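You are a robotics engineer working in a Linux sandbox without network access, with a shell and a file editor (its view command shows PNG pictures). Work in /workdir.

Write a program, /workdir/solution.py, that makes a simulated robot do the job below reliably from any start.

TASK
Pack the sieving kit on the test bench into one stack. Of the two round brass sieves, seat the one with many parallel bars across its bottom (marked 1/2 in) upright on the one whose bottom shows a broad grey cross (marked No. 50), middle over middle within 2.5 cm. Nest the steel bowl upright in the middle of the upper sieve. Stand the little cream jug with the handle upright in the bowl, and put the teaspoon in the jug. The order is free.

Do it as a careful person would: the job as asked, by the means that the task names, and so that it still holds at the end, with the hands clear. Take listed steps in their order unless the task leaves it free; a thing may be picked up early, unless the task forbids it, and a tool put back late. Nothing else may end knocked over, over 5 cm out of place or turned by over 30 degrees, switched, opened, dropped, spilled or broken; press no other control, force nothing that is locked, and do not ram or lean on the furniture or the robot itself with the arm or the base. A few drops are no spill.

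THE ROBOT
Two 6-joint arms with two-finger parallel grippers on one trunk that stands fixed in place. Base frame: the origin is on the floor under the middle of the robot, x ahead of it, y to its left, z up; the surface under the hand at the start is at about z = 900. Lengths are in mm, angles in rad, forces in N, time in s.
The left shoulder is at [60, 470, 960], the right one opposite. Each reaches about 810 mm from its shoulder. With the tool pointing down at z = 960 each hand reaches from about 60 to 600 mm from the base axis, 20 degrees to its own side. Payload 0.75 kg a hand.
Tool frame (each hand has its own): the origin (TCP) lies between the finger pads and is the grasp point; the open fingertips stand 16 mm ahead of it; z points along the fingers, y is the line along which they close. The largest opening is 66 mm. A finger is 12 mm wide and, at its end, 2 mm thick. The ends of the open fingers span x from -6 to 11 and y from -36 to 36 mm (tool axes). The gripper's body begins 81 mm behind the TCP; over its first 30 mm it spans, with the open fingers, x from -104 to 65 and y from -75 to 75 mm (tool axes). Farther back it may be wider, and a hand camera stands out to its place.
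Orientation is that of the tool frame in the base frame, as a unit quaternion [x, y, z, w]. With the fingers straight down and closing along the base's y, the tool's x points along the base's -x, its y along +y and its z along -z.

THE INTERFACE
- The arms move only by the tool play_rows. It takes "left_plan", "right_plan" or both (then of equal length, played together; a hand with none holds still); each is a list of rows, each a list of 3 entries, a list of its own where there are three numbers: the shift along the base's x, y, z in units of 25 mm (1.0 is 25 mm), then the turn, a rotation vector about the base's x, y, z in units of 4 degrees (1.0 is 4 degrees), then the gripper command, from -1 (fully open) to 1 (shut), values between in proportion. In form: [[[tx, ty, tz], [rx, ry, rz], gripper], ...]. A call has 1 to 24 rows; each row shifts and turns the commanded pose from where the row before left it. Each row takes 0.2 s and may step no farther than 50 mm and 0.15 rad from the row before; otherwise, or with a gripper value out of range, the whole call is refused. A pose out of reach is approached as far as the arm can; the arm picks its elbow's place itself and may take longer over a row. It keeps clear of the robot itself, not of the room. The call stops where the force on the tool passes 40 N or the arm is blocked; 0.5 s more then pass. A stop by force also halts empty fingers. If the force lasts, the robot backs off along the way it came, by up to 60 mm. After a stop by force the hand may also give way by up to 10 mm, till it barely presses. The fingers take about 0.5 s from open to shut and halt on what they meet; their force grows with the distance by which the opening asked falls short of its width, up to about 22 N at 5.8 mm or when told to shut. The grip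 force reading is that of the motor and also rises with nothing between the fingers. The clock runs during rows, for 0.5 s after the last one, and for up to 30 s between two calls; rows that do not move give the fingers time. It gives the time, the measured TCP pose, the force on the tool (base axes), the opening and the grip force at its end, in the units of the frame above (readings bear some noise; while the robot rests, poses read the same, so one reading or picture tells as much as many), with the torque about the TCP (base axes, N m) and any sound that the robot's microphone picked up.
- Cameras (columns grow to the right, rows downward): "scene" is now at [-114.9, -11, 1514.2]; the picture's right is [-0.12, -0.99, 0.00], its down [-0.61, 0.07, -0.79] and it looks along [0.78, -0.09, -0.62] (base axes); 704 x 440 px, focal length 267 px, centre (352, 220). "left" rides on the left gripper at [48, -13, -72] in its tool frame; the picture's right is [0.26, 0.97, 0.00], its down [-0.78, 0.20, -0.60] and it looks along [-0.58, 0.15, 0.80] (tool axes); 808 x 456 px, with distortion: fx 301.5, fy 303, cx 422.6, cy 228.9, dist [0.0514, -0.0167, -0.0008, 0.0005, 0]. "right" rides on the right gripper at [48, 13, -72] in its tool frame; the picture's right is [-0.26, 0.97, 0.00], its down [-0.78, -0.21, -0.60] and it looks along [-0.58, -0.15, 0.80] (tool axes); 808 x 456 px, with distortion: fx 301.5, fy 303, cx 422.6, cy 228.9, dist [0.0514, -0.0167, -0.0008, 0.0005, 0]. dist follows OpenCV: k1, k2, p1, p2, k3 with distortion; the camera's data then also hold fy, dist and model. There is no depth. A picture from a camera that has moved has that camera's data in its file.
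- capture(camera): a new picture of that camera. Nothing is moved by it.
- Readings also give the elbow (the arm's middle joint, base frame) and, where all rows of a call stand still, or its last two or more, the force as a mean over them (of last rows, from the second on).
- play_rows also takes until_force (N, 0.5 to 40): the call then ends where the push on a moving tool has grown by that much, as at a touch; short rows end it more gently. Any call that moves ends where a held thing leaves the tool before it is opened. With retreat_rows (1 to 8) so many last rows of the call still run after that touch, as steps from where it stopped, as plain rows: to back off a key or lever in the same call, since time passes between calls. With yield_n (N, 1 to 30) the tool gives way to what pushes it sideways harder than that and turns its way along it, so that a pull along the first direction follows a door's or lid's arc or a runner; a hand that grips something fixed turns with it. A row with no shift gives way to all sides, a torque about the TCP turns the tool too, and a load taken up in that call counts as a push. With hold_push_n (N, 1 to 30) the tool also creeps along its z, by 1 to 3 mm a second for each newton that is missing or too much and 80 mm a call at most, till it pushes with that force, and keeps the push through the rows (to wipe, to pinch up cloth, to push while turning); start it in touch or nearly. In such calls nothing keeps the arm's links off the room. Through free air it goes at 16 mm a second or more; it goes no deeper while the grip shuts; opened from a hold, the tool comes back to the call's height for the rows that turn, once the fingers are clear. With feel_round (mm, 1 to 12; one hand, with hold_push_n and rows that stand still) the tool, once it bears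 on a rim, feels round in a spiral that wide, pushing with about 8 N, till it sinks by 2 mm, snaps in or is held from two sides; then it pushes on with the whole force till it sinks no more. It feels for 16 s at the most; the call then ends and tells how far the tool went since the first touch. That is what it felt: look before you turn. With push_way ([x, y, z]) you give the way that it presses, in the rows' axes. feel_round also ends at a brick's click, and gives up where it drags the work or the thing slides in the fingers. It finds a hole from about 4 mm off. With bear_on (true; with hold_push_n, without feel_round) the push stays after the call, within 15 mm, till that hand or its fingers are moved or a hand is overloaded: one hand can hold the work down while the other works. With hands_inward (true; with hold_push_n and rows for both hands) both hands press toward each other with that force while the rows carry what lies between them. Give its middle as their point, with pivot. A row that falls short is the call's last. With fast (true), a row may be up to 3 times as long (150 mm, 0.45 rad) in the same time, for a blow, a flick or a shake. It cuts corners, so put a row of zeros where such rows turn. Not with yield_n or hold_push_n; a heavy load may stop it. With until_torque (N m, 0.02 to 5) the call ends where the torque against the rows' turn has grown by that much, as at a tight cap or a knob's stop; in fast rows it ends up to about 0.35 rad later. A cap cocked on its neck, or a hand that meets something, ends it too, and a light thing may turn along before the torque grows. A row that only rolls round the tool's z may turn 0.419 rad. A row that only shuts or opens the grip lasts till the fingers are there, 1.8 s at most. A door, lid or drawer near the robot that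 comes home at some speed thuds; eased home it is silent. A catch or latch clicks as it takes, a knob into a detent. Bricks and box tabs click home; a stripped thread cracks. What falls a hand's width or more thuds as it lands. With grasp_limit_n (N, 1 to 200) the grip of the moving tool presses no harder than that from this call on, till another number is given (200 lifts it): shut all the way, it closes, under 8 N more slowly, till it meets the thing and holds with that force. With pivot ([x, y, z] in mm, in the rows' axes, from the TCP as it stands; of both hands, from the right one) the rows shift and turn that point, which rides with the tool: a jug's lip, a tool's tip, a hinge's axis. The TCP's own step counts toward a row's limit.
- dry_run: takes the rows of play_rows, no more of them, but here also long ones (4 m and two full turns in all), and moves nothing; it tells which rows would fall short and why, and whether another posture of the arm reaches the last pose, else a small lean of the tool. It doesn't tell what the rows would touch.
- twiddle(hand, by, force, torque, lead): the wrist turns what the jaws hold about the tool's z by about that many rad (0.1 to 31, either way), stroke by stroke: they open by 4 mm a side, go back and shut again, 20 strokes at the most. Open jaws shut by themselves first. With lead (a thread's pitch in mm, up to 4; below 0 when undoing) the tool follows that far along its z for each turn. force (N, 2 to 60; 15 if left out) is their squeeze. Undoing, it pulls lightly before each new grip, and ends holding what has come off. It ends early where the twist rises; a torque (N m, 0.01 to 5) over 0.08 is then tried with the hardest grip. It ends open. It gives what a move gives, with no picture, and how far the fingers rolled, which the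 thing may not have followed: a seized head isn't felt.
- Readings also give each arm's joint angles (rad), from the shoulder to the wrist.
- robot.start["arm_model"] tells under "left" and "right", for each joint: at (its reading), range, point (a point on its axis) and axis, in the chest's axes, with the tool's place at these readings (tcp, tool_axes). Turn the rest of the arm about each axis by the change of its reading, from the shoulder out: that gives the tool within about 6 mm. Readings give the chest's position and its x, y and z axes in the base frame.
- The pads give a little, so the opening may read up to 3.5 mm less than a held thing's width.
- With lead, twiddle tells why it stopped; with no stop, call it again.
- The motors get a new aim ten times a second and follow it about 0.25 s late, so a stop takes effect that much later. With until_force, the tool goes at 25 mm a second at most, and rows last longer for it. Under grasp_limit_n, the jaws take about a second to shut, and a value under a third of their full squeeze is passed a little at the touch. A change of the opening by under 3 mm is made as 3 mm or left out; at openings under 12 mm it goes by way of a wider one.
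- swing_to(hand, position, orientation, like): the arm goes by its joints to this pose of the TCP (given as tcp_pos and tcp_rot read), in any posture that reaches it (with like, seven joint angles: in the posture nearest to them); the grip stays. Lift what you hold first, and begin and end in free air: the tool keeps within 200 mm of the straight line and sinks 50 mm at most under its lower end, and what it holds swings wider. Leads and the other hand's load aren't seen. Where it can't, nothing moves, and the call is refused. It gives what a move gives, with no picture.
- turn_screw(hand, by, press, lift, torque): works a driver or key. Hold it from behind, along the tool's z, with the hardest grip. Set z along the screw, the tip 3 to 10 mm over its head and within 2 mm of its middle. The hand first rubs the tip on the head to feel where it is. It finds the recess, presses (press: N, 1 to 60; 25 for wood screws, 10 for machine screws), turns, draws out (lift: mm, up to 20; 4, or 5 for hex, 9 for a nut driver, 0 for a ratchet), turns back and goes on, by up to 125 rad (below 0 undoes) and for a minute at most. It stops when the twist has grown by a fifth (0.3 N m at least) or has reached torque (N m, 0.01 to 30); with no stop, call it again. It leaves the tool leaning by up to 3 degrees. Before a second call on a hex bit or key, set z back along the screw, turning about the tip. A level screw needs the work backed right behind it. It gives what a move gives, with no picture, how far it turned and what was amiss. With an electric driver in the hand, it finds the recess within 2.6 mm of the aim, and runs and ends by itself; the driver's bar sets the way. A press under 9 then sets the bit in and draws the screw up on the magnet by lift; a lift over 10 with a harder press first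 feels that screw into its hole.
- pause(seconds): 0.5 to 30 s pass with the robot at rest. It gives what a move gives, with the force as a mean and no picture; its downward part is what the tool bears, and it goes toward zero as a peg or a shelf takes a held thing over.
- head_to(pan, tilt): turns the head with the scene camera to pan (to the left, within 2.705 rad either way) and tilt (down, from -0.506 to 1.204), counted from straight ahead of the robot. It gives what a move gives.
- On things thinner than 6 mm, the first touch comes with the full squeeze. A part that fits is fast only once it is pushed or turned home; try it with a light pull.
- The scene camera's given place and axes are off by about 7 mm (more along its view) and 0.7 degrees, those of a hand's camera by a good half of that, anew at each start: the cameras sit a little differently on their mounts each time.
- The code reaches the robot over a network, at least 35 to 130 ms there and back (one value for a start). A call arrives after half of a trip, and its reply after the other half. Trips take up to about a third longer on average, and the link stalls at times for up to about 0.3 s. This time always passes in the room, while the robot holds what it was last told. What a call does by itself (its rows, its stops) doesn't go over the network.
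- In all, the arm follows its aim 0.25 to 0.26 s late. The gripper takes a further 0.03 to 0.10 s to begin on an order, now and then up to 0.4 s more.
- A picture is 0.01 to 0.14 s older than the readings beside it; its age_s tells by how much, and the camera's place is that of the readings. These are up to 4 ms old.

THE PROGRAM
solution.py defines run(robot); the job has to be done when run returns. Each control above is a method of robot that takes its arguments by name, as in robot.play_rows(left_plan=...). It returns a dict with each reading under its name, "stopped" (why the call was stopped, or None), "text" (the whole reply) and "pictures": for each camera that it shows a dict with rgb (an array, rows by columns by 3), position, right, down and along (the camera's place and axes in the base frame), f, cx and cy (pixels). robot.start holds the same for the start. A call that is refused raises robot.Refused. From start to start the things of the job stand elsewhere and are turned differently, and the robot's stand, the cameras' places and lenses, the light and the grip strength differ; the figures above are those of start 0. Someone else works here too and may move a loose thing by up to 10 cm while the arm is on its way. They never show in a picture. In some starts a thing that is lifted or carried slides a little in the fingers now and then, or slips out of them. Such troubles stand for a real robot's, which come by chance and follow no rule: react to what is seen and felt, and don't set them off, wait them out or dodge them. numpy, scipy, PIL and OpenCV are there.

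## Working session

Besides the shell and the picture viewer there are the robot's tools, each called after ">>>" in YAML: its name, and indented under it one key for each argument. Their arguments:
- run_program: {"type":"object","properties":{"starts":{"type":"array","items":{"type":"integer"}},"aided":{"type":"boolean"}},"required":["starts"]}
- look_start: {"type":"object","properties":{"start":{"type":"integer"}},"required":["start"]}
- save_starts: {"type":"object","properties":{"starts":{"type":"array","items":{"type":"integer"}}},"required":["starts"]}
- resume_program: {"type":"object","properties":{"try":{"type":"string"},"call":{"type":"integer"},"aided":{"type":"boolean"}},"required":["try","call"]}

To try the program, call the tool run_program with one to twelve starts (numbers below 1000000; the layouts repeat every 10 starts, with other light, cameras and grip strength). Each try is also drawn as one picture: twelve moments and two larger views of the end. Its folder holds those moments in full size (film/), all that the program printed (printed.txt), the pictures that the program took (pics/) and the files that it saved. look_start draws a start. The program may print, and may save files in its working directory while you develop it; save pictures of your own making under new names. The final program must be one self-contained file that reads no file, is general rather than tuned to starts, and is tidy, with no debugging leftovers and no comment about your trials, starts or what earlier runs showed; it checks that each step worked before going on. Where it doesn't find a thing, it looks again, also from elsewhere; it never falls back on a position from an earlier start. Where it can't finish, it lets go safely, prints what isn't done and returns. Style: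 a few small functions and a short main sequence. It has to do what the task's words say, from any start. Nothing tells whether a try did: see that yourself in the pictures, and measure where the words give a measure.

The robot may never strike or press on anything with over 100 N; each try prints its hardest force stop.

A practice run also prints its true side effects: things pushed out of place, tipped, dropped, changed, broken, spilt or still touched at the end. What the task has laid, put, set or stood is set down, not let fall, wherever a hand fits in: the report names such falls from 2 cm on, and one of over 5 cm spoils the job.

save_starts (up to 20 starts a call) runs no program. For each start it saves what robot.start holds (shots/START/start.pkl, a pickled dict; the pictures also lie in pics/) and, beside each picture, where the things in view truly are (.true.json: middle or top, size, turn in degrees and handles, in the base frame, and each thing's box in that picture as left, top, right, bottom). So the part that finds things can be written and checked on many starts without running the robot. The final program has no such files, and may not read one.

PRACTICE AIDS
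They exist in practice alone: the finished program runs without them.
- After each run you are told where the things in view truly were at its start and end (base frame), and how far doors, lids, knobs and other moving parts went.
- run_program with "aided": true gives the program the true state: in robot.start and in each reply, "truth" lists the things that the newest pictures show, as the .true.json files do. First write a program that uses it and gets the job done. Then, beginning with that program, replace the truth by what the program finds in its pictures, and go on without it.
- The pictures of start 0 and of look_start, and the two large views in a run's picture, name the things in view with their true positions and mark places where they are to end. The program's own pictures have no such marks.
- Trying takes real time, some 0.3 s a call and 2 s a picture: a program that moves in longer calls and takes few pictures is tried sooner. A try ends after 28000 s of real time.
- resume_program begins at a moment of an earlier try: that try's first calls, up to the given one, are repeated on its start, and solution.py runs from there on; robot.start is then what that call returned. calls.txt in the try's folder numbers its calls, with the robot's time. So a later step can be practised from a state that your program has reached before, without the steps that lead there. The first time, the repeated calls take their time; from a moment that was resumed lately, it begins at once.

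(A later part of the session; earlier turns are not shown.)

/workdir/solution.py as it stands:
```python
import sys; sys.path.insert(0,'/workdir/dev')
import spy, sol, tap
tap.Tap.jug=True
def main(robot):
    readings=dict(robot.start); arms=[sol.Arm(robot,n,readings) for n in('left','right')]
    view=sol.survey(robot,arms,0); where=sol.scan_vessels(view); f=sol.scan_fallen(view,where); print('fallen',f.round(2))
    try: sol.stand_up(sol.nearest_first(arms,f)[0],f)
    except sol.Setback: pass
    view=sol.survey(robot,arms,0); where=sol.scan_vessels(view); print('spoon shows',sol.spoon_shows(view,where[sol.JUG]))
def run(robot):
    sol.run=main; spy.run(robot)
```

```bash
cd /workdir; sed -n 420,866p dev/sol.py
```

```text
    streaks = np.abs(grey[8:] + grey[:-8] - 2 * grey[4:-4]) * (apart(mouth, UP).reshape(41, 41)[4:-4] < 17)
    return streaks.max(0)[6:-6].mean() > 0.17


# The arms

class Arm:
    """One arm with its hand camera. Its pictures correct the camera's seat and the tool's read pose (shift, skew)."""
    finger = np.array([(16.1, 42.9, -12.5), (9.8, 33, 14.8), (0, 33, 14.8), (-13.9, 37, -22.5)])
    finger_bulk = np.array([(12, -1, 17), (-2, -1, 17), (20, 12, -12), (26, 60, -45), (-24, 2, -45), (-24, 60, -45)])

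    def __init__(self, robot, name, readings):
        self.robot, self.name, self.readings = robot, name, readings
        self.shoulder = np.array([60, 470 if name == 'left' else -470, 960.0])
        self.opening, self.load, self.shift, self.skew = 66, None, np.zeros(3), Rot.identity()
        self.seat, self.finger_edges = np.zeros(3), []
        self.calibrate(robot.start['pictures'][name])

    @property
    def at(self):
        return self.shift + self.readings[self.name + '_tcp_pos']

    @property
    def turn(self):
        return self.skew * Rot.from_quat(self.readings[self.name + '_tcp_rot'])

    @property
    def gap(self):
        return self.readings[self.name + '_finger_gap']

    @property
    def held(self):
        """The pose of the thing in the fingers."""
        return posed(self.at + self.turn.apply(self.load[0]), self.turn * self.load[1])

    @held.setter
    def held(self, pose):
        self.load = self.turn.inv().apply(pose[:3] - self.at), self.turn.inv() * attitude(pose)

    def hides(self, view, pose):
        wrist = self.at - self.turn.apply(WRIST * UP)
        links = np.r_[np.linspace(self.at, wrist, 9)[2:], np.linspace(wrist, self.readings[self.name + '_elbow'], 9)]
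        return view.beside(links, pose[:3] + 40 * UP).min() < 70

    def yaw(self, at, turn):
        """The tool's yaw, counted so that the wrist never rolls through its end stop."""
        out = bearing(at - self.shoulder)
        return out + wrapped(bearing(turn.apply([0, 1, 0])) - np.pi / 2 - out)

    def path(self, to, turn, step):
        swing = (self.yaw(to, turn) - self.yaw(self.at, self.turn)) * UP
        slant = (Rot.from_rotvec(-swing) * turn * self.turn.inv()).as_rotvec()
        count = 1 + int(max(np.linalg.norm(to - self.at) / step, (abs(swing[2]) + np.linalg.norm(slant)) / 0.14))
        shares = np.linspace(0, 1, count + 1)[:, None]
        turns = Rot.from_rotvec(shares * swing) * Rot.from_rotvec(shares * slant)
        spins = self.skew.inv().apply((turns[1:] * turns[:-1].inv()).as_rotvec(degrees=True))
        return [[list((to - self.at) / count / 25), list(spin / 4), 1 - self.opening / 33] for spin in spins]

    def play(self, rows, **options):
        for k in range(0, len(rows), 24):
            self.readings.update(self.robot.play_rows(**{self.name + '_plan': rows[k:k + 24]}, **options))
            if self.readings['stopped']:
                raise Setback(self.readings['stopped'])

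    def go(self, to, turn=None, within=np.inf, step=35, opening=None):
        """Moves straight, and makes up for what the soft joints leave undone till it is within so many mm."""
        turn = self.turn if turn is None else turn
        self.opening = self.opening if opening is None else opening
        for _ in range(4):
            self.play(self.path(to, turn, step))
            if np.linalg.norm(to - self.at) < within and (turn * self.turn.inv()).magnitude() < within / 100:
                return

    def bring(self, pose, **options):
        """Moves the held thing to this pose."""
        turn = attitude(pose) * self.load[1].inv()
        self.go(pose[:3] - turn.apply(self.load[0]), turn, **options)
        if self.gap < 1:
            raise Setback('the fingers are empty')

    def rest(self, rows, opening=None, **options):
        self.opening = self.opening if opening is None else opening
        self.play([[[0, 0, 0], [0, 0, 0], 1 - self.opening / 33]] * rows, **options)

    def touch_down(self):
        """Sinks until the tool, or what it holds, bears on something."""
        self.rest(14, hold_push_n=5, push_way=[0, 0, -1])

    def park(self):
        home, self.shift = self.shoulder + [190, 0, 200], np.zeros(3)
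        if self.at[2] < 1070:
            self.go(np.r_[self.at[:2], 1090])
        if apart(self.at, home) > 30:
            self.go(home, DOWN, step=45, opening=66)

    def view(self, picture, seat, hidden=()):
        eye, axes = camera(picture)
        eye = self.at + self.skew.apply(eye + self.shift - self.at) + self.turn.apply(seat)
        return View(picture, eye, self.skew.as_matrix() @ axes, (6, 3, 1.2, 18), hidden)

    def calibrate(self, picture):
        """Finds the camera's seat from the open fingers' outline, which stays put from picture to picture."""
        view = self.view(picture, np.zeros(3))
        self.finger_edges.append(view.edges)
        view.edges = np.mean(self.finger_edges, 0)
        steps = np.r_[np.linspace(0, 1, 13, False), np.linspace(1, 2, 6, False), np.linspace(2, 3, 14)]
        edge = np.stack([np.interp(steps, range(4), axis) for axis in self.finger.T], -1)
        outline, axes = np.stack([edge, edge * [1, -1, 1]]), self.turn.as_matrix().T

        def score(seats, level):
            return view.along((outline - seats[:, None, None]) @ axes + self.at, level).mean((1, 2))

        self.seat = max((climb(score, start, [5, 5, 5]) for start in (self.seat, 0 * UP)), key=lambda fit: fit[1])[0]

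    def look(self):
        picture = self.robot.capture(camera=self.name)['pictures'][self.name]
        if self.gap > 64 and len(self.finger_edges) < 4:
            self.calibrate(picture)
        bulk = self.finger_bulk + [0, self.gap / 2, 0]
        return self.view(picture, self.seat, [self.at + self.turn.apply(bulk * [1, side, 1]) for side in (1, -1)])

    def sight(self, shape, pose, reach, **doubt):
        """Finds a standing vessel, and corrects the readings so that they have it upright at this pose."""
        seen = find([self.look()], shape, upright(pose), reach, **doubt)
        level = leaning(seen).inv()
        if (level * self.skew).magnitude() > 0.25:
            raise Setback(f'the {shape.name} does not stand upright')
        self.skew = level * self.skew
        self.shift = self.shift + pose[:3] - self.at - level.apply(seen[:3] - self.at)


def follow(views, shape, pose):
    """Where a standing vessel is now, should someone have moved it."""
    return find(views, shape, pose, 108, stray=3, rise=0.1, lean=0.001)


def unmoved(views, shape, pose):
    now = follow(views, shape, pose)
    if apart(now, pose) > 15:
        raise Setback(f'the {shape.name} has been moved')
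    return now


class Watch:
    """The head's camera and the free hand's camera, brought into agreement on the vessel that takes a thing."""

    def __init__(self, arm, shape, pose):
        self.arm, self.shape, self.pose = arm, shape, pose
        self.empty = self.aim()

    def aim(self):
        way = bearing(self.pose[:3] - self.arm.shoulder)
        squint = np.copysign(0.17, self.arm.shoulder[1])
        self.arm.go(np.r_[self.pose[:2], BENCH + 230] - 280 * heading(way), tool(way - squint, 0.4), within=20)
        view = head_view(self.arm.robot)
        self.pose = follow([view], self.shape, self.pose)
        rise, lean = (3, 0.005) if self.shape is JUG else (10, 0.06)
        self.arm.sight(self.shape, self.pose, 60, stray=25, rise=rise, lean=lean, least=0.35)
        return view

    def look(self, changes_only=False):
        """Both views, once it is sure that the vessel still stands where it stood."""
        views = [head_view(self.arm.robot), self.arm.look()]
        self.pose = unmoved(views, self.shape, self.pose)
        if changes_only:
            views[0].trace(views[0].tone - self.empty.tone)
        return views

    def place(self, fit, height=0):
        """The pose that fit stands for, which is counted from the vessel's foot."""
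        return raised(upright(self.pose) + fit, height)


# Choosing a grip

class Grip(namedtuple('Grip', 'offset tilt lean opening')):
    """How a hand holds a thing: the TCP's offset from its foot (forward, left, up) and the tool's slant."""

    def pose(self, foot, yaw):
        return foot[:3] + Rot.from_rotvec(yaw * UP).apply(self.offset), tool(yaw, self.tilt, self.lean)


def rim_grips(radius, height, lean, opening):
    return [Grip((0, side * radius, height), tilt, -side * lean, opening)
            for side, tilt in itertools.product((1, -1), np.radians([0, 15, 30, 42]))]


# The jug is safest with its belly in the fingers; a tilted tool reaches farther, but the bowl's rim keeps it higher.
GRIPS = {BARS: rim_grips(99, 30, 0.17, 40), BOWL: rim_grips(74, 53, 0.31, 36),
         JUG: [Grip((-1, 0, height), np.radians(tilt), 0, 66)
               for tilt, height in ((25, 28), (30, 32), (35, 39), (40, 46), (45, 51), (50, 56))]}


def obstacles(where, but):
    """The other things as upright cylinders: the middle of each top, and its radius."""
    tops = {shape: [(pose[:3] + shape.height * UP, shape.radius)] for shape, pose in where.items() if shape is not but}
    return sum(tops.values(), [(where[JUG][:3] + 46 * heading(where[JUG][5]) + 62 * UP, 10)])


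def awkwardness(arm, grip, foot, yaw, rise, near):
    """A cost for stretching, twisting, coming from the bench's crowded back, or nearing the obstacles."""
    at, turn = grip.pose(foot, yaw)
    half = grip.opening / 2
    hull = np.array([(5, half + 3, 15), (12, half + 10, -5), (-8, half + 10, -5), (18, half + 18, -25),
                     (-15, half + 18, -25), (27, half + 27, -55), (-27, half + 27, -55), (28, 77, -81), (-28, 77, -81),
                     (28, 40, -81), (-28, 40, -81), (28, 0, -81), (-28, 0, -81), (62, 20, -72), (-115, 30, -100)])
    points = at + turn.apply(np.r_[hull, hull * [1, -1, 1]])
    depths = [np.minimum(radius - apart(points, top), top[2] - points[:, 2]).max() + 8 for top, radius in near]
    stretch = np.linalg.norm(at + rise * UP - turn.apply(WRIST * UP) - arm.shoulder - arm.shift) - REACH
    twist = wrapped(yaw - bearing(at - arm.shoulder))
    behind = (at[0] - foot[0] + apart(at, foot)) / 30
    strain = max(stretch / 4, stretch - 18, 0) + twist ** 2 / 2 + twist ** 6 / 50
    return max([0] + depths) / 2 + strain + behind + 3 * grip.tilt + grip.offset[2] / 5


def plan(arm, shape, where, goal, carry):
    """The best grip, with the yaws for taking the vessel and setting it down; no finger may meet the jug's handle."""
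    def best_yaw(grip, foot, near=(), handle=0):
        yaws = np.radians(np.arange(-180, 180, 10))
        costs = [awkwardness(arm, grip, foot, yaw, carry - foot[2], near) for yaw in yaws]
        return min(zip(costs + handle * np.sin(yaws - foot[5]) ** 12, yaws))

    near, handle = obstacles(where, but=shape), 24 if shape is JUG else 0
    options = [(best_yaw(grip, where[shape], near, handle), best_yaw(grip, goal), grip) for grip in GRIPS[shape]]
    take, put, grip = min(options, key=lambda option: option[0][0] + option[1][0])
    return grip, take[1], put[1]


# The steps

def come_down(arm, at, turn):
    arm.go(at + 50 * UP, turn)
    arm.go(at, turn, within=12)


def approach(arm, shape, pose, yaw, tilt):
    """Looks at a vessel from nearby, and brings the arm into agreement with the head's camera on it."""
    back, height = (120 * np.sin(tilt), 45 + 120 * np.cos(tilt)) if shape is JUG else (85 + 100 * tilt, 170)
    come_down(arm, pose[:3] - back * heading(yaw) + height * UP, tool(yaw, tilt))
    view = head_view(arm.robot)
    if not arm.hides(view, pose):
        unmoved([view], shape, pose)
    arm.sight(shape, pose, 60, stray=25, rise=10, lean=0.06, least=0.35)


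def close_on(arm, shape, pose, narrowest, widest, force=200):
    arm.rest(4 if force > 20 else 9, opening=0, grasp_limit_n=force)
    if not narrowest < arm.gap < widest:
        raise Setback(f'the fingers missed the {shape.name}')
    arm.held = pose


def take_vessel(arm, shape, pose, grip, yaw):
    approach(arm, shape, pose, yaw, grip.tilt)
    at, turn = grip.pose(pose, yaw)
    ready = (93 - grip.offset[2]) / np.cos(grip.tilt) if shape is JUG else 45
    arm.go(at - turn.apply((ready + 10 if shape is JUG else 100) * UP), turn, within=10)
    arm.sight(shape, pose, 28, stray=10, rise=4, lean=0.015)
    for share, within in ((1, 3 if shape is JUG else 6), (0.65, np.inf), (0.3, np.inf), (0, 6)):
        arm.go(at - turn.apply(share * ready * UP), turn, within, step=12, opening=grip.opening)
    close_on(arm, shape, pose, *((52, 65) if shape is JUG else (1, 10)))


def spoon_grip(arm, spoon):
    """The TCP, yaw and tilt for a pinch on the broad part of the handle, with the scoop behind the fingers."""
    at = np.r_[spoon[:2], BENCH + 17] - 40 * heading(spoon[5])
    out = bearing(at - arm.shoulder)
    twist = np.clip(wrapped(spoon[5] + np.pi - out), -2.8, 2.8)
    return at, out + twist, np.interp(apart(at, arm.shoulder), (560, 630), (0.25, 0.55)) * np.cos(twist)


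def take_spoon(arm, pose):
    at, yaw, tilt = spoon_grip(arm, pose)
    turn = tool(yaw, 1.7 * tilt)
    come_down(arm, pose[:3] - turn.apply([-48, 0, 143]), turn)
    pose = find([arm.look()], LYING, pose, 108, rise=4, lean=0.01, ways=np.radians(np.arange(-16, 17, 4)), least=0.12)
    at, yaw, tilt = spoon_grip(arm, pose)
    arm.go(at + 85 * UP, tool(yaw, tilt), opening=28)
    arm.go(at + 35 * UP, tool(yaw, tilt), within=6, step=15)
    across = heading(pose[5] + np.pi / 2)
    flat = upright(np.r_[pose[:2], BENCH], pose[5])
    seen = find([arm.look()], HANDLE, flat, 12, stray=6, rise=0.5, lean=0.001, least=0.45)
    at, yaw, tilt = spoon_grip(arm, upright(pose[:3] + across * ((seen - pose)[:3] @ across), seen[5]))
    arm.go(at + 22 * UP, tool(yaw, tilt), within=4, opening=24)
    arm.go(at + 12 * UP, tool(yaw, tilt))
    arm.touch_down()
    arm.go(np.r_[at[:2], arm.at[2]], tool(yaw, tilt))
    arm.touch_down()
    close_on(arm, SPOON, upright(arm.at - 40 * heading(yaw) - 16 * UP, yaw + np.pi), 4, 11)


def lift(arm, height):
    arm.bring(np.r_[arm.held[:2], height, arm.held[3:]], within=15, step=15)


def let_go(arm, way=UP):
    arm.rest(3, opening=min(arm.gap + 22, 66))
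    arm.load, start, turn = None, arm.at, arm.turn
    for distance in (30, 75):
        arm.go(start + distance * way, turn, step=15)


def deliver(arm, watch, carry, lower):
    """Lifts the held thing and lowers it into place, anew after a setback; failing that, puts it back."""
    origin = arm.held
    for attempt in range(4):
        try:
            lift(arm, carry)
            if attempt:
                watch.aim()
            return lower()
        except Setback as setback:
            if arm.gap < 1:
                raise
            print(f'Lifting again: {setback}')
    lift(arm, carry)
    for height in (carry - origin[2], 40, 15):
        arm.bring(raised(origin, height), step=20)
    raise Setback(f'the {watch.shape.name} would not take the thing')


def lower_spoon(arm, watch, fit):
    for height in (115, 92):
        arm.bring(watch.place(fit, height), within=8, step=20)
        arm.held = find(watch.look(changes_only=True), SPOON, arm.held, 28, stray=8)
    arm.bring(watch.place(fit, 85), within=4)
    for height in (60, 30, 0):
        arm.bring(watch.place(fit, height), step=12)
    if np.linalg.norm((find(watch.look(changes_only=True), HANDLE, arm.held, 16, stray=5) - watch.place(fit))[:3]) > 25:
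        raise Setback('the teaspoon has not gone into the jug')


def lower_vessel(arm, watch, shape, fit):
    near = dict(reach=32, stray=5 if shape is JUG else 10, least=0.16)
    wide = near if shape is JUG else dict(reach=42, stray=15, rise=10, lean=0.1)
    top = arm.held[2] - watch.place(fit)[2]
    for heights, doubt in (((top,), wide), ((top / 2 + 15, 30), near)):
        for height in heights:
            arm.bring(watch.place(fit, height), step=15)
        arm.held = find(watch.look(), shape, arm.held, **doubt)
    arm.bring(watch.place(fit, 15), step=12)
    arm.touch_down()
    arm.held = find(watch.look(), shape, arm.held, **near)
    if np.linalg.norm((arm.held - watch.place(fit))[:3]) > 10:
        raise Setback(f'the {shape.name} does not sit in the middle')


def put_spoon(arm, watcher, where, spoon):
    sieve = BARS if where[BARS][2] > BENCH + 1 else CROSS
    Watch(watcher, sieve, where[sieve])  # levels the watcher, for which the jug is too small
    watch = Watch(watcher, JUG, where[JUG])
    yaw = bearing(watch.pose[:3] - arm.shoulder) + 0.4
    approach(arm, JUG, watch.pose, yaw, np.interp(apart(watch.pose, arm.shoulder), (540, 660), (0.4, 0.85)))
    take_spoon(arm, spoon)
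    fit = np.r_[15 * heading(yaw) + 78 * UP, 1.36 * heading(yaw - np.pi / 2)[:2], yaw + np.pi]
    deliver(arm, watch, watch.pose[2] + 130, lambda: lower_spoon(arm, watch, fit))
    let_go(arm, -arm.turn.apply(UP))
    arm.park()
    return spoon_stands(watch.look(changes_only=True)[0], watch.pose)


def stack(arm, watcher, where, shape, base):
    watch = Watch(watcher, base, where[base])
    carry = BENCH + {BARS: 90, BOWL: 160, JUG: 145}[shape]
    seat = upright((shape.level - base.level) * UP)
    arm.shift = watcher.shift  # a first guess at how the head's camera is off
    grip, take, put = plan(arm, shape, where, watch.place(seat), carry)
    take_vessel(arm, shape, where[shape], grip, take)
    way = arm.held[5] + put - take
    fit = seat + upright((-4 if shape is JUG else 0) * heading(way), way)
    deliver(arm, watch, carry, lambda: lower_vessel(arm, watch, shape, fit))
    let_go(arm)


def stand_up(arm, pose):
    """Pinches the fallen jug lightly at its mouth, so that it swings upright as it is raised."""
    out = bearing(pose[:3] - arm.shoulder)
    yaw = out + wrapped(2 * (pose[5] - out)) / 2
    come_down(arm, pose[:3] - 80 * heading(yaw) + 150 * UP, tool(yaw))
    ways = np.radians([-15, 0, 15, 165, 180, 195])
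    pose = find([arm.look()], FALLEN, pose, 44, stray=25, rise=10, lean=0.001, ways=ways, least=0.5)
    yaw += wrapped(2 * (pose[5] - yaw)) / 2
    arm.go(pose[:3] + 30 * heading(pose[5]) + 100 * UP, tool(yaw), within=6)
    pose = find([arm.look()], FALLEN, pose, 20, stray=10, rise=5, lean=0.001, least=0.35)
    at = pose[:3] + 30 * heading(pose[5]) + 39 * UP
    for height, within in ((40, 3), (20, np.inf), (0, 4)):
        arm.go(at + height * UP, tool(yaw), within, step=12)
    close_on(arm, FALLEN, pose, 48, 65, force=3)
    arm.go(at - 30 * heading(pose[5]) + 60 * UP, step=6)
    arm.touch_down()
    let_go(arm)


def withdraw(arm):
    """Sets down whatever the hand holds, lets go and parks."""
    height = np.inf
    while arm.load and arm.gap > 1 and arm.at[2] < height - 5:
        height = arm.at[2]
        arm.touch_down()
    if arm.opening == 0:
        let_go(arm)
    arm.park()


def survey(robot, arms, misses):
    """A view of the whole bench with the hands clear; after each miss it is taken from elsewhere."""
    for arm in arms:
        withdraw(arm)
    robot.head_to(pan=[-0.1, -0.3, 0.1][misses % 3], tilt=0.8)
    return head_view(robot)


def nearest_first(arms, pose):
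    return sorted(arms, key=lambda arm: apart(arm.shoulder, pose))


def run(robot):
    readings = dict(robot.start)
    arms = [Arm(robot, name, readings) for name in ('left', 'right')]
    steps, spoon_in, jolted, spoon_tries, misses = STACK, False, False, 0, 0
    for _ in range(20):
        try:
            view = survey(robot, arms, misses)
            where = scan_vessels(view)
            steps = [(shape, base) for shape, base in STACK if not seated(where[shape], where[base])]
            if jolted and not misses:
                spoon_in, jolted = spoon_in and spoon_shows(view, where[JUG]), False
            if jolted and misses % 2:
                fallen = scan_fallen(view, where)
                stand_up(nearest_first(arms, fallen)[0], fallen)
            elif not spoon_in and spoon_tries < (4 if steps else 10):
                spoon_tries += 1
                spoon = scan_spoon(view, where)[misses // 4 % 3]
                spoon_in = put_spoon(*nearest_first(arms, spoon), where, spoon)
            elif steps:
                stack(*nearest_first(arms, where[steps[0][0]]), where, *steps[0])
            else:
                break
            misses = 0
        except (Setback, robot.Refused) as setback:
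            print(f'Looking again: {setback}')
            jolted, misses = jolted or steps == [(JUG, BOWL)], misses + 1
    for arm in arms:
        with suppress(Setback, robot.Refused):
            withdraw(arm)
    for shape, base in steps + [(SPOON, JUG)] * (jolted or not spoon_in):
        print(f'Not done: the {shape.name} has not been seen in the {base.name}')
```

```bash
cd /workdir; cat dev/endure.py; cat /tmp/mk.sh; cat dev/wrap.py dev/wrap1.py; ls runs | tail -30
```

```text
"""dev: repeated pick/lift/carry/set-down from a moment with the open fingers round the jug"""
import numpy as np
NAME='jug'
def jug(r):
    T=[t for t in r.get('truth') or [] if NAME in t['name']]; S=[t for t in r.get('truth') or [] if 'spoon' in t['name']]
    if T and NAME=='jug': y=np.radians(T[0]['yaw']); T[0]=dict(T[0],centre=np.array(T[0]['centre'])-13.5*np.array([np.cos(y),np.sin(y),0]))
    return (np.array(T[0]['centre']),T[0]['tilt'],T[0]['yaw'],S[0]['centre'] if S else None) if T else None
def run(robot,limit=None,short=None,cycles=25,seed=0,dz=0,name='jug',up=145,opened=66,tol=2.5,tilt=6):
    global NAME; NAME=name
    rng=np.random.default_rng(seed); r=robot.start; home=np.array(r['right_tcp_pos']); g=1-opened/33; out=[]
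    def go(to,step=15,**k):
        nonlocal r
        d=to-np.array(r['right_tcp_pos']); n=1+int(np.linalg.norm(d)/step)
        r=robot.play_rows(right_plan=[[list(d/n/25),[0,0,0],g]]*n,**k); return r['stopped']
    def rest(n,**k):
        nonlocal r
        r=robot.play_rows(right_plan=[[[0,0,0],[0,0,0],g]]*n,**k)
    home[2]+=dz; go(home); go(home); print('tcp',np.round(r['right_tcp_pos']))
    first=home+[55,-50,0]; off=home[:2]-jug(r)[0][:2]
    for c in range(cycles):
        g=1 if short is None else 1-short/33
        rest(8+rng.integers(3),**({'grasp_limit_n':limit} if limit else {}))
        odd=False; j0=jug(r); a0=np.array(r['right_tcp_pos']); line='c%d gap %.1f gf %.0f h %d:'%(c,r['right_finger_gap'],r['right_grasp_force'],j0[0][2])
        for to,step in((home+[0,0,up],15),(np.r_[first[:2],home[2]+25],15)):
            s=go(to,step); j=jug(r)
            if s or j is None or j[0][2]<j0[0][2]+3 and to[2]>home[2]+up-1:
                z=r['right_tcp_pos'][2]-a0[2]; j=jug(robot.capture(camera='scene')); out.append(line+' LOST %s rise %d moved %s tilt %s spoon %s'%((s or '')[:18],z,j and (j[0]-j0[0]).round(),j and j[1],j and j[3]))
                if not j or j[1]>10: print('\n'.join(out)); return
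                home[:2]=j[0][:2]+off; g=1-opened/33; go(home+[0,0,up+5]); go(home+[0,0,50]); go(home+[0,0,50]); go(home); go(home); break
            line+=' %d/%d/%.1f'%((j[0]-j0[0]-np.array(r['right_tcp_pos'])+a0)[2],j[1],r['right_finger_gap'])
            odd=odd or abs((j[0]-j0[0]-np.array(r['right_tcp_pos'])+a0)[2])>tol or j[1]>tilt
        else:
            rest(10,hold_push_n=4,push_way=[0,0,-1]); g=1-opened/33; rest(3)
            j=jug(r); home[:2]=j[0][:2]+off; go(home); go(home)
            if odd or c==0: out.append(line)
            if j[1]>10: print('\n'.join(out)); print('tipped',c,j); return
    print('\n'.join(out)); print('done all')
#!/bin/bash
cat > /workdir/solution.py <<F
import sys; sys.path.insert(0,'/workdir/dev')
import endure
def run(robot): endure.run(robot,$1)
F
import sys; sys.path.insert(0,'/workdir/dev')
import spy
def run(robot): spy.run(robot)
import sys; sys.path.insert(0,'/workdir/dev')
import spy, sol
class End(Exception): pass
def run(robot):
    sv=sol.survey; n=[0]
    def survey(*a):
        v=sv(*a); n[0]+=1
        if n[0]>2: raise End
        return v
    sol.survey=survey
    spy.run(robot)
028_start42
029_start55
029_start57
029_start58
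029_start59
029_start60
029_start62
030_start200
030_start201
030_start202
030_start203
030_start204
030_start205
031_start202
032_start201
033_start202
034_start201
035_start202
036_start202
037_start202
038_start202
039_start202
040_start202
041_start202
042_start202
043_start202
044_start202
045_start202
046_start202
047_start201
```

```bash
cd /workdir; cat dev/spy.py; diff dev/sol_v8.py dev/sol.py | head -150
```

```text
"""dev only: runs sol.run with logging patched in"""
import sys, traceback, pickle, numpy as np, cv2, sol, dv
from tap import Tap
R=None; VIEWS=[]; FINDS=[]; LAST={}
def truth(shape,near):
    key={'No':'sieve','1/':'sieve','bo':'weighing bowl','ju':'jug','te':'teaspoon','fa':'jug'}[shape.name[:2]]
    T=[t for t in (R.truth or []) if key in t['name']]
    if not T: return None
    def foot(t):
        c=np.array(t['centre'],float)
        if key=='teaspoon': return c
        c[2]-=t['size'][2]/2
        if key=='jug': c-=13.5*sol.heading(np.radians(t['yaw']))
        return c
    t=min(T,key=lambda t:np.linalg.norm(foot(t)-near[:3])); return foot(t),t
def patch():
    vi=sol.View.__init__
    def init(s,picture,eye,axes,blurs,hidden=()):
        vi(s,picture,eye,axes,blurs,hidden); s.n=R.n; s.fits=[]; s.blurs=blurs; s.hidden=hidden; s.cam=R.cam; s.truth=R.truth
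    sol.View.__init__=init
    bf=sol.best_fit
    def best_fit(*a,**k):
        r=bf(*a,**k); LAST['r']=r; return r
    sol.best_fit=best_fit
    def report(kind,views,shape,guess,k):
        pose,q=LAST['r']; t=truth(shape,pose)
        p=pose[:3]+(sol.attitude(pose).apply([0,0,7]) if isinstance(shape,sol.Spoon) else 0)
        print('   ',kind,[v.cam[0]+str(v.n) for v in views],shape.name,'q%.2f'%q,pose[:3].round().astype(int),'' if guess is None else 'd%s'%(pose[:3]-guess[:3]).round().astype(int),'lean',np.degrees(pose[3:]).round().astype(int),
              '' if t is None else 'ERR %s true %s tilt %s yaw %s'%((p-t[0]).round().astype(int),t[0].round().astype(int),t[1]['tilt'],t[1]['yaw']))
        for v in views:
            v.fits.append((shape,pose))
            cv2.imwrite('v%03d%s.jpg'%(v.n,v.cam[0]),dv.overlay(v,v.fits,2 if v.cam=='scene' else 1,(170,120,540,330) if v.cam=='scene' else None,str(v.n)))
        FINDS.append(dict(kind=kind,views=[dict(n=v.n,cam=v.cam,eye=v.eye.copy(),axes=v.axes,blurs=v.blurs,hidden=v.hidden) for v in views],shape=shape.name,guess=guess,k=k,pose=pose,q=q,truth=t))
    fd=sol.find
    def find(views,shape,guess,reach,**k):
        try: return fd(views,shape,guess,reach,**k)
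        finally: report('find',views,shape,guess,dict(k,reach=reach))
    sol.find=find
    sc=sol.scan; Q={}
    def scan(view,shape,*a):
        r=sc(view,shape,*a); Q[tuple(r[0][:3])]=r[1]; print('    .scan',shape.name[:4],r[0][:3].round(),'q%.2f'%r[1]); return r
    sol.scan=scan
    sv=sol.scan_vessels
    def scan_vessels(view):
        w=sv(view)
        for shape,pose in w.items(): LAST['r']=(pose,Q[tuple(pose[:3])]); report('scan',[view],shape,None,{})
        return w
    sol.scan_vessels=scan_vessels
    sg=sol.Arm.sight
    def sight(s,*a,**k):
        sg(s,*a,**k); print('      shift',s.shift.round(),'skew',s.skew.as_rotvec(degrees=True).round(1))
    sol.Arm.sight=sight
    def loud(name,fmt=None):
        f=getattr(sol,name,None)
        if f is None: return
        def g(*a,**k):
            if fmt is None: print('==',name,[x.name for x in a if isinstance(x,(sol.Arm,sol.Vessel))])
            r=f(*a,**k)
            if fmt: print('   ',name,fmt(r))
            return r
        setattr(sol,name,g)
    loud('plan',lambda r:(r[0].offset,np.degrees([r[0].tilt,r[1],r[2]]).round()))
    loud('scan_spoon',lambda r:[(int(p[0]),int(p[1]),int(np.degrees(p[5]))) for p in r])
    ss=sol.spoon_stands
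    def stands(views,jug,*a,**k):
        r=ss(views,jug,*a,**k); report('stands',[views],sol.HANDLE,None,dict(jug=jug)); return r
    sol.spoon_stands=stands
    for n in('stand_up','put_spoon','stack','let_go','survey'): loud(n)
    si=sol.Setback.__init__
    def setback(s,*a): si(s,*a); print('!! SETBACK',a); LAST.setdefault('setbacks',[]).append('#%d %s'%(R.n,str(a[0])[-60:]))
    sol.Setback.__init__=setback
def run(robot):
    global R
    R=Tap(robot)
    if len(R.start.get('pictures',{}))<3: R.start=dict(R.start,pictures={c:robot.capture(camera=c)['pictures'][c] for c in('left','right')})
    out=open('notes.txt','w',buffering=1); so=sys.stdout; sys.stdout=out; patch()
    if any('spoon' in t['name'] and t['centre'][2]>950 for t in R.truth or []): sol.put_spoon=lambda *a: True
    try: sol.run(R)
    except Exception: print('\n'.join(l for l in traceback.format_exc().split('\n') if 'File' in l or not l.startswith(' '))[-700:]); print(traceback.format_exc().split('\n')[-2][:150],file=so)
    sys.stdout=so
    if LAST.get('setbacks'): print(LAST['setbacks'])
    R.save(); pickle.dump(FINDS,open('finds.pkl','wb'))
160,164c160
<         curves = [(near + np.linspace(-np.pi, np.pi, 49), self.rim - self.wall, self.height, np.ones((1, 48))),
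<                   (near + half, self.r, self.z, flank), (near - half, self.r, self.z, flank),
<                   (near + half[:, :1] * np.linspace(-1, 1, 17), self.r[0], 0, half[:, :1] * sides * np.ones(16))]
<         if self.wall:
<             curves.append((near + np.pi * np.linspace(0.5, 1.5, 25), self.rim, self.height, np.ones((1, 24))))
---
>         curves = [(near + half, self.r, self.z, flank), (near - half, self.r, self.z, flank)]
166c162
<         for angle, r, z, share in curves:
---
>         for angle, r, z, share in curves + self.ends(near, half, eye[:, 2:], sides):
171a168,189
>     def ends(self, near, half, eye_level, sides):
>         rim = (near + np.linspace(-np.pi, np.pi, 49), self.rim - self.wall, self.height, np.ones((1, 48)))
>         foot = (near + half[:, :1] * np.linspace(-1, 1, 17), self.r[0], 0, half[:, :1] * sides * np.ones(16))
>         lip = (near + np.pi * np.linspace(0.5, 1.5, 25), self.rim, self.height, np.ones((1, 24)))
>         return [rim, foot, lip] if self.wall else [rim, foot]
> 
> 
> class Fallen(Vessel):
>     """A vessel on its side. Its pose is that of the bench under its middle, headed like its mouth."""
>     swivel = 0.1
> 
>     def match(self, view, poses, level):
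>         feet = poses[:, :3] + self.radius * UP - self.height / 2 * heading(poses[:, 5])
>         return super().match(view, np.c_[feet, np.pi / 2 * heading(poses[:, 5] + np.pi / 2)], level)
> 
>     def ends(self, near, half, eye_level, sides):
>         front, back = (near + turn + np.linspace(-1.3, 1.3, 13) for turn in (0, np.pi))
>         inside, under, each = eye_level > self.height, eye_level < 0, np.full(12, 2.0)
>         return [(front, self.rim, self.height, each[None]), (back, self.rim, self.height, inside * each),
>                 (back, self.rim - self.wall, self.height, inside * each),
>                 (front, self.r[0], 0, ~under * each), (back, self.r[0], 0, under * each)]
> 
219c237,239
< JUG = Vessel('jug', [(0, 26), (4, 28.5), (30, 31.7), (43, 31.5), (75, 27)], flanks=1, level=58, wall=2.5)
---
> BARREL = [(0, 26), (4, 28.5), (30, 31.7), (43, 31.5), (75, 27)]
> JUG = Vessel('jug', BARREL, flanks=1, level=58, wall=2.5)
> FALLEN = Fallen('fallen jug', BARREL, flanks=0.5, level=0, wall=2.5)
373a394,400
> def scan_fallen(view, where):
>     """Where on the bench the jug may lie on its side."""
>     places = bench_places(8, {CROSS: where[CROSS]}, 20)
>     places = np.concatenate([places + upright(0 * UP, way) for way in np.radians(np.arange(0, 180, 15))])
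>     return best_fit(lambda poses, level: FALLEN.match(view, poses, level), places, [5, 5, 0, 0, 0, 0.1])[0]
> 
> 
638,639c665,666
< def close_on(arm, shape, pose, narrowest, widest):
<     arm.rest(4, opening=0)
---
> def close_on(arm, shape, pose, narrowest, widest, force=200):
>     arm.rest(4 if force > 20 else 9, opening=0, grasp_limit_n=force)
766a794,812
> def stand_up(arm, pose):
>     """Pinches the fallen jug lightly at its mouth, so that it swings upright as it is raised."""
>     out = bearing(pose[:3] - arm.shoulder)
>     yaw = out + wrapped(2 * (pose[5] - out)) / 2
>     come_down(arm, pose[:3] - 80 * heading(yaw) + 150 * UP, tool(yaw))
>     ways = np.radians([-15, 0, 15, 165, 180, 195])
>     pose = find([arm.look()], FALLEN, pose, 44, stray=25, rise=10, lean=0.001, ways=ways, least=0.5)
>     yaw += wrapped(2 * (pose[5] - yaw)) / 2
>     arm.go(pose[:3] + 30 * heading(pose[5]) + 100 * UP, tool(yaw), within=6)
>     pose = find([arm.look()], FALLEN, pose, 20, stray=10, rise=5, lean=0.001, least=0.35)
>     at = pose[:3] + 30 * heading(pose[5]) + 39 * UP
>     for height, within in ((40, 3), (20, np.inf), (0, 4)):
>         arm.go(at + height * UP, tool(yaw), within, step=12)
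>     close_on(arm, FALLEN, pose, 48, 65, force=3)
>     arm.go(at - 30 * heading(pose[5]) + 60 * UP, step=6)
>     arm.touch_down()
>     let_go(arm)
> 
> 
799c845
<             if jolted and not steps:
---
>             if jolted and not misses:
801c847,850
<             if not spoon_in and spoon_tries < (4 if steps else 10):
---
>             if jolted and misses % 2:
>                 fallen = scan_fallen(view, where)
>                 stand_up(nearest_first(arms, fallen)[0], fallen)
>             elif not spoon_in and spoon_tries < (4 if steps else 10):
```

```bash
cd /workdir; for r in 031_start202 033_start202 035_start202 036_start202 037_start202 038_start202 039_start202 040_start202 041_start202 042_start202 043_start202 044_start202 045_start202; do echo "== $r"; ls runs/$r | tr '\n' ' '; echo; grep -h "endure.run" runs/$r/*.py 2>/dev/null; cut -c1-200 runs/$r/printed.txt | head -8; done
```

```text
== 031_start202
calls.txt film film.png finds.pkl log.pkl notes.txt pics printed.txt solution.py v002s.jpg 
<run_path>.End
== 033_start202
calls.txt film film.png finds.pkl log.pkl notes.txt pics printed.txt solution.py v002s.jpg v004s.jpg v006s.jpg v007l.jpg v010s.jpg v011r.jpg v013r.jpg v022s.jpg v023l.jpg v026s.jpg v027l.jpg v030s.jpg v031l.jpg 
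<run_path>.End
== 035_start202
calls.txt film film.png pics printed.txt solution.py 
start t 194.5 [ 394. -262.  930.] [ 70.   3. -28.] gap 61.2 gf 24.0 {'crea': ([397.0, -241.0, 937.0], 0, 99.0), 'teas': ([416.0, -242.0, 967.0], 65, -137.0)} 
Traceback (most recent call last):
  File "solution.py", line 9, in run
    show('cap',robot.capture(camera='right'))
== 036_start202
calls.txt film film.png pics printed.txt solution.py 
start t 194.5 [ 394. -262.  930.] [ 70.   3. -28.] gap 61.2 gf 24.0 {'crea': ([397.0, -241.0, 937.0], 0, 99.0), 'teas': ([416.0, -242.0, 967.0], 65, -137.0)} 
cap {'crea': ([397.0, -241.0, 937.0], 0, 99.0), 'teas': ([416.0, -242.0, 967.0], 65, -137.0)}
lift t 197.9 [ 395. -260. 1060.] [ 70.   5. -26.] gap 0.0 gf 18.8 {'crea': ([526.0, -314.0, 925.0], 86, -6.0), 'teas': ([510.0, -259.0, 911.0], 26, -71.0)} stopped in row 10 (right hand): the held thi
cap {'crea': ([526.0, -314.0, 925.0], 86, -6.0), 'teas': ([510.0, -259.0, 911.0], 26, -71.0)}
cap {'crea': ([526.0, -314.0, 925.0], 86, -6.0), 'teas': ([510.0, -259.0, 911.0], 26, -71.0)}
== 037_start202
calls.txt film film.png printed.txt solution.py 
start t 194.5 [ 394. -262.  930.] [ 70.   3. -28.] gap 61.2 gf 24.0 {'crea': ([397.0, -241.0, 937.0], 0, 99.0), 'teas': ([416.0, -242.0, 967.0], 65, -137.0)} 
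lift t 195.3 [ 390. -262.  931.] [ 70.   4. -27.] gap 61.2 gf 23.9 {'crea': ([394.0, -242.0, 938.0], 2, 100.0), 'teas': ([413.0, -242.0, 967.0], 64, -139.0)} 
lift t 196.0 [ 389. -262.  939.] [ 70.   5. -26.] gap 61.2 gf 24.2 {'crea': ([393.0, -241.0, 946.0], 3, 100.0), 'teas': ([413.0, -241.0, 975.0], 63, -140.0)} 
lift t 196.8 [ 390. -262.  954.] [ 70.   5. -26.] gap 61.2 gf 23.9 {'crea': ([393.0, -241.0, 961.0], 3, 100.0), 'teas': ([413.0, -241.0, 989.0], 63, -140.0)} 
lift t 197.6 [ 390. -262.  968.] [ 70.   5. -26.] gap 61.2 gf 23.9 {'crea': ([394.0, -240.0, 975.0], 3, 100.0), 'teas': ([414.0, -241.0, 1003.0], 63, -140.0)} 
lift t 198.3 [ 390. -262.  982.] [ 70.   5. -26.] gap 61.2 gf 23.9 {'crea': ([394.0, -240.0, 990.0], 3, 100.0), 'teas': ([414.0, -240.0, 1018.0], 63, -140.0)} 
lift t 199.1 [ 391. -261.  997.] [ 70.   5. -26.] gap 61.2 gf 23.8 {'crea': ([394.0, -239.0, 1005.0], 3, 100.0), 'teas': ([414.0, -239.0, 1033.0], 63, -140.0)} 
lift t 199.8 [ 392. -261. 1011.] [ 70.   5. -26.] gap 61.2 gf 24.1 {'crea': ([395.0, -238.0, 1019.0], 3, 100.0), 'teas': ([416.0, -239.0, 1047.0], 63, -140.0)} 
== 038_start202
calls.txt film film.png pics printed.txt solution.py 
start t 194.5 [ 394. -262.  930.] [ 70.   3. -28.] gap 61.2 gf 24.0 {'crea': ([397.0, -241.0, 937.0], 0, 99.0), 'teas': ([416.0, -242.0, 967.0], 65, -137.0)} 
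cap {'crea': ([397.0, -241.0, 937.0], 0, 99.0), 'teas': ([416.0, -242.0, 967.0], 65, -137.0)}
lift t 197.2 [ 396. -260. 1056.] [ 70.   5. -26.] gap 61.5 gf 8.0 {'crea': ([398.0, -237.0, 1064.0], 2, 101.0), 'teas': ([418.0, -237.0, 1093.0], 64, -139.0)} 
cap {'crea': ([398.0, -237.0, 1065.0], 2, 101.0), 'teas': ([418.0, -237.0, 1093.0], 64, -139.0)}
cap {'crea': ([398.0, -237.0, 1065.0], 2, 101.0), 'teas': ([418.0, -237.0, 1093.0], 64, -139.0)}
== 039_start202
calls.txt film film.png pics printed.txt solution.py 
def run(robot): endure.run(robot,limit=7)
c0 gap 61.9 gf 4 h 937: -29/105 -29/105 -29/106 -29/105; c1 gap 61.9 gf 5 h 924: 1/88 1/87 1/88 0/87; c2 gap 63.2 gf 7 h 924: 1/88 1/87 1/87 0/87
c3 gap 60.5 gf 7 h 924: LOST stopped in row 6 ( from [ 376. -253.  924.] now (array([ 374., -264.,  924.]), 87, 166.0, [272.0, -460.0, 8.0])
== 040_start202
calls.txt film film.png pics printed.txt solution.py 
def run(robot): endure.run(robot,limit=8,dz=20)
tcp [ 392. -261.  949.]
c0 gap 64.3 gf 7 h 939: LOST stopped in row 10  rise 144 moved [ 31. -91.   4.] tilt 85 spoon [512.0, -407.0, 907.0]
== 041_start202
calls.txt film film.png printed.txt solution.py 
def run(robot): endure.run(robot,name='bowl',up=160,opened=36,tol=14,tilt=12,cycles=16)
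tcp [ 367. -382.  951.]
c0 gap 3.4 gf 24 h 931: -21/5 -20/4 -21/5 -19/3
done all
== 042_start202
calls.txt film film.png pics printed.txt solution.py 
def run(robot): endure.run(robot,limit=8,dz=20,up=80,cycles=20)
tcp [ 392. -261.  949.]
c0 gap 64.3 gf 7 h 939: 0/1 0/1 0/0 0/2
c2 gap 64.3 gf 6 h 937: LOST  rise 61 moved [-15.  -8.   1.] tilt 1 spoon [390.0, -263.0, 968.0]
c5 gap 62.9 gf 6 h 938: -8/23 -7/22 -8/23 -8/23
c6 gap 63.6 gf 7 h 937: LOST stopped in row 5 ( rise 57 moved [-4. -4.  0.] tilt 0 spoon [378.0, -272.0, 962.0]
c12 gap 62.9 gf 6 h 937: 0/2 1/1 1/1 0/7
c16 gap 62.6 gf 7 h 937: 1/2 LOST stopped in row 2 ( rise 96 moved [ 73869.   7942. -60939.] tilt 77 spoon [390.0, -331.0, 7.0]
== 043_start202
calls.txt film film.png pics printed.txt solution.py 
def run(robot): endure.run(robot,name='bowl',up=160,opened=36,tol=-1,cycles=14,seed=3)
tcp [ 367. -382.  951.]
c0 gap 3.4 gf 24 h 931: LOST stopped in row 10  rise 119 moved [-64.  17.  -1.] tilt 0 spoon [414.0, -243.0, 968.0]
c1 gap 3.1 gf 24 h 931: -3/2/3.1 -3/2/3.1 -3/2/2.7 0/1/2.7
c2 gap 3.1 gf 24 h 931: -3/3/3.4 -2/2/3.4 -3/3/3.1 -1/2/3.1
c3 gap 3.4 gf 24 h 931: -4/3/3.4 -4/2/3.4 -5/3/3.4 -2/2/3.4
c4 gap 3.7 gf 24 h 931: -22/4/3.4 -21/4/3.4 -22/5/3.4 -20/3/3.4
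c5 gap 3.4 gf 24 h 931: -5/3/3.4 -3/3/3.4 -4/3/3.4 -3/2/3.4
c6 gap 3.7 gf 24 h 931: -4/4/3.7 -4/3/3.7 -5/4/3.7 -3/2/3.4
== 044_start202
calls.txt film film.png pics printed.txt solution.py 
def run(robot): endure.run(robot,dz=0,up=85,cycles=30,seed=5,tol=4,tilt=8)
tcp [ 393. -262.  930.]
c0 gap 61.2 gf 24 h 937: 1/3/61.2 0/1/61.2
c28 gap 54.4 gf 24 h 938: -9/21/53.0 LOST stopped in row 1 ( rise 67 moved [ 30. -14. -13.] tilt 86 spoon [517.0, -243.0, 911.0]
== 045_start202
calls.txt film film.png pics printed.txt solution.py 
def run(robot): endure.run(robot,dz=0,up=145,cycles=30,seed=6,tol=4,tilt=8)
tcp [ 393. -262.  930.]
c0 gap 61.2 gf 24 h 937: 1/3/61.2 1/0/61.2
c1 gap 60.2 gf 24 h 937: LOST stopped in row 7 ( rise 82 moved [ 14. -20.  -6.] tilt 88 spoon [482.0, -282.0, 909.0]
```

```bash
cd /workdir; /tmp/mk.sh "short=56,dz=0,up=145,cycles=40,seed=11,tol=4,tilt=8"; cat solution.py
```

```text
import sys; sys.path.insert(0,'/workdir/dev')
import endure
def run(robot): endure.run(robot,short=56,dz=0,up=145,cycles=40,seed=11,tol=4,tilt=8)
```

>>> resume_program:
  try: "030_start202"
  call: 137
  aided: true

```text
start 202: the program ran to its end; ended at 238 s after 26 calls; force stops 0; side effects: creamer jug tipped; creamer jug was dropped, not set down; creamer jug was let fall 11 cm into its place; picture: runs/048_start202/film.png
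truly, at the start (base frame, mm): test sieve middle [480.0, 210.0, 926.0], turned 0.0 degrees; test sieve middle [442.0, -18.0, 926.0], turned -85.0 degrees; weighing bowl middle [438.0, -396.0, 930.0], turned 172.0 degrees; creamer jug middle [394.0, -242.0, 937.0], turned 98.0 degrees; teaspoon middle [460.0, -165.0, 907.0], turned 0.0 degrees; pan of damp stone middle [460.0, 440.0, 952.0], turned -87.0 degrees; pan of damp stone middle [460.0, 440.0, 917.0], turned -90.0 degrees; tin of asphalt binder middle [460.0, 610.0, 927.0], turned 0.0 degrees; asphalt core middle [460.0, 720.0, 931.0], turned 0.0 degrees; sample cup middle [610.0, 440.0, 955.0], turned 0.0 degrees; sample oven power switch middle [556.0, 665.0, 957.0], turned to -12.0 degrees (shut -12.0, open 12.0); sample oven door middle [545.0, 773.0, 1137.0], turned to 0.0 degrees (shut 0.0, open 110.0); gauge plunger middle [705.0, -100.0, 1093.0], slid to -0.0 (shut 0.0, open 75.0)
truly, at the end (base frame, mm): test sieve middle [442.0, -22.0, 978.0], turned -28.0 degrees; test sieve middle [442.0, -18.0, 926.0], turned -85.0 degrees; weighing bowl middle [442.0, -16.0, 986.0], turned -147.0 degrees; creamer jug middle [383.0, -450.0, 924.0], turned 169.0 degrees; teaspoon middle [408.0, -377.0, 907.0], turned -147.0 degrees; bench balance tare key middle [599.0, -455.0, 938.0], slid to -0.0 (shut 0.0, open 3.0); bench balance middle [710.0, -390.0, 929.0], turned -90.0 degrees; gauge plunger middle [705.0, -100.0, 1093.0], slid to -0.0 (shut 0.0, open 75.0); pan of damp stone middle [460.0, 440.0, 952.0], turned -87.0 degrees; pan of damp stone middle [460.0, 440.0, 917.0], turned -90.0 degrees; core height gauge middle [730.0, -100.0, 1040.0], turned -90.0 degrees; bags drawer middle [540.0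, -200.0, 696.0], slid to 0.0 (shut 0.0, open 368.0); hot plate dial middle [634.0, 185.0, 939.0], turned to 0.0 degrees (shut 0.0, open 140.0); sample cup middle [610.0, 440.0, 955.0], turned 0.0 degrees
truly, parts that move: sample oven power switch turns from -12 (shut) to 12 (open) degrees: -12 at the start, -12 to -12 on the way, -12 at the end; sample oven door turns from 0 (shut) to 110 (open) degrees: 0 at the start, 0 to 0 on the way, 0 at the end; gauge plunger slides from 0 (shut) to 75 (open) mm: -0 at the start, -0 to -0 on the way, -0 at the end; bench balance tare key slides from 0 (shut) to 3 (open) mm: -0 at the start, -0 to -0 on the way, -0 at the end; bags drawer slides from 0 (shut) to 368 (open) mm: 0 at the start, 0 to 0 on the way, 0 at the end; hot plate dial turns from 0 (shut) to 140 (open) degrees: 0 at the start, 0 to 0 on the way, 0 at the end
tcp [ 393. -262.  930.]
c0 gap 61.2 gf 19 h 937: 1/3/61.2 0/0/61.2
c3 gap 60.5 gf 14 h 938: LOST stopped in row 10  rise 128 moved [ -60. -143.  -14.] tilt 87 spoon [408.0, -377.0, 907.0]
```

```bash
cd /workdir; cat dev/wrap2.py dev/tap.py dev/t39.py; tail -5 runs/048_start202/calls.txt; cat dev/mont.py
```

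```text
import sys; sys.path.insert(0,'/workdir/dev')
import spy, sol, tap
tap.Tap.jug=True
def main(robot):
    readings=dict(robot.start); arms=[sol.Arm(robot,n,readings) for n in('left','right')]
    view=sol.survey(robot,arms,0); where=sol.scan_vessels(view); f=sol.scan_fallen(view,where); print('fallen',f.round(2))
    try: sol.stand_up(sol.nearest_first(arms,f)[0],f)
    except sol.Setback: pass
    view=sol.survey(robot,arms,0); where=sol.scan_vessels(view); print('spoon shows',sol.spoon_shows(view,where[sol.JUG]))
def run(robot):
    sol.run=main; spy.run(robot)
import numpy as np
import pickle as _pickle
class Tap:
    jug=False
    def __init__(s,robot,verbose=True):
        s._r=robot; s.start=robot.start; s.Refused=robot.Refused; s.log=[('start',{},{k:v for k,v in robot.start.items() if k!='pictures'})]; s.verbose=verbose; s.truth=robot.start.get('truth'); s.n=0; s.cam='start'; s.t=0
    def __getattr__(s,k):
        def call(**kw):
            r=getattr(s._r,k)(**kw); s.n+=1
            s.log.append((k,kw,{a:b for a,b in r.items() if a!='pictures'}))
            if k=='capture':
                s.cam=kw['camera']
                if r.get('truth'): s.truth=r['truth']
            if k=='play_rows' and s.verbose:
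                for h in('left','right'):
                    if h+'_plan' in kw:
                        P=kw[h+'_plan']; d=np.sum([p[0] for p in P],0)*25
                        extra=[l for l in r['text'].split('\n') if not any(l.startswith(q) for q in('time','left','right','chest','head','stop'))]
                        print(' #%d'%s.n,h[0],'PUSH %.1fs'%(r['time']-s.t) if 'hold_push_n' in kw else 'd',np.round(d).astype(int),'at',np.round(r[h+'_tcp_pos']).astype(int),'F',np.round(r[h+'_contact_force']).astype(int),'gap',r[h+'_finger_gap'],(r['stopped'] or '').split('): ')[-1][:60],extra or '',*([(np.round(t['centre']).astype(int).tolist(),t['tilt']) for t in r.get('truth') or [] if 'jug' in t['name'] or 'spoon' in t['name']] if Tap.jug and P[-1][2]>0.9 else []))
            s.t=r.get('time',s.t)
            return r
        return call
    def save(s): _pickle.dump(s.log,open('log.pkl','wb'))
import sys,glob,pickle,numpy as np,cv2,json,time
sys.path.insert(0,'/workdir/dev'); import dv,sol
from sol import *
S=[('030_start201','217',(400,-194)),('030_start201','229',(400,-194)),('030_start202','167',(394,-231)),('030_start202','179',(394,-231)),('036_start202',None,(526,-314)),('040_start202',None,(427,-332)),('044_start202',None,(489,-296)),('045_start202',None,(456,-321)),('039_start202',None,(374,-264)),('026_start58',None,(428,-349)),('030_start201','192',(381,-224)),('030_start202','143',(394,-242))]
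ims=[]
for d,n,p in S:
    f=f'runs/{d}/pics/{n}_scene.png' if n else sorted(glob.glob(f'runs/{d}/pics/*_scene.png'))[-1]
    pic=dv.load(f); v=sol.View(pic,*sol.camera(pic),(2,1.2,.7,8)); t=time.time()
    where={s:fit[0] for s,fit in zip((CROSS,BARS),scan_sieves(v))}
    up=scan(v,JUG,bench_places(5,where,7)); t=time.time()
    places=np.concatenate([bench_places(8,where,20)+upright(0*UP,w) for w in np.arange(0,3.1,0.26)])
    score=lambda poses,level: FALLEN.match(v,poses,level)
    starts=promising(score,places,0)
    fits=[climb(score,s+upright(0*UP,w),[5,5,3,0,0,0.1]) for s in starts for w in (0,np.pi)]
    k=int(np.argmax([f[1] for f in fits])); pose,q=fits[k]
    print(d,n,p,'upright',up[0][:2],'%.2f'%up[1],'| fallen',pose[:3].round(),np.degrees(wrapped(pose[5])).round(),'%.2f flipped %.2f'%(q,fits[k^1][1]),'other %.2f'%max([0]+[f[1] for f in fits if apart(f[0],pose)>60]),'%.1fs'%(time.time()-t))
    ims.append(dv.around(v,[(FALLEN,pose)],np.r_[p,930],70,3.6,d))
dv.sheet(ims,6)
159 231.5 s play_rows
160 232.3 s play_rows
161 234.8 s play_rows
162 238.2 s play_rows
163 238.3 s capture
import sys
from PIL import Image, ImageDraw
def mont(files,out,cols=2,scale=1.0):
    ims=[Image.open(f).convert('RGB') for f in files]
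    w=int(max(i.width for i in ims)*scale); h=int(max(i.height for i in ims)*scale)
    M=Image.new('RGB',(w*cols,h*((len(ims)+cols-1)//cols)))
    for k,(i,f) in enumerate(zip(ims,files)):
        if scale!=1: i=i.resize((int(i.width*scale),int(i.height*scale)),Image.LANCZOS)
        ImageDraw.Draw(i).text((3,3),'/'.join(f.split('/')[-3:]),fill=(0,255,0))
        M.paste(i,((k%cols)*w,(k//cols)*h))
    M.save(out)
if __name__=='__main__':
    mont(sys.argv[4:],sys.argv[1],int(sys.argv[2]),float(sys.argv[3]))
```

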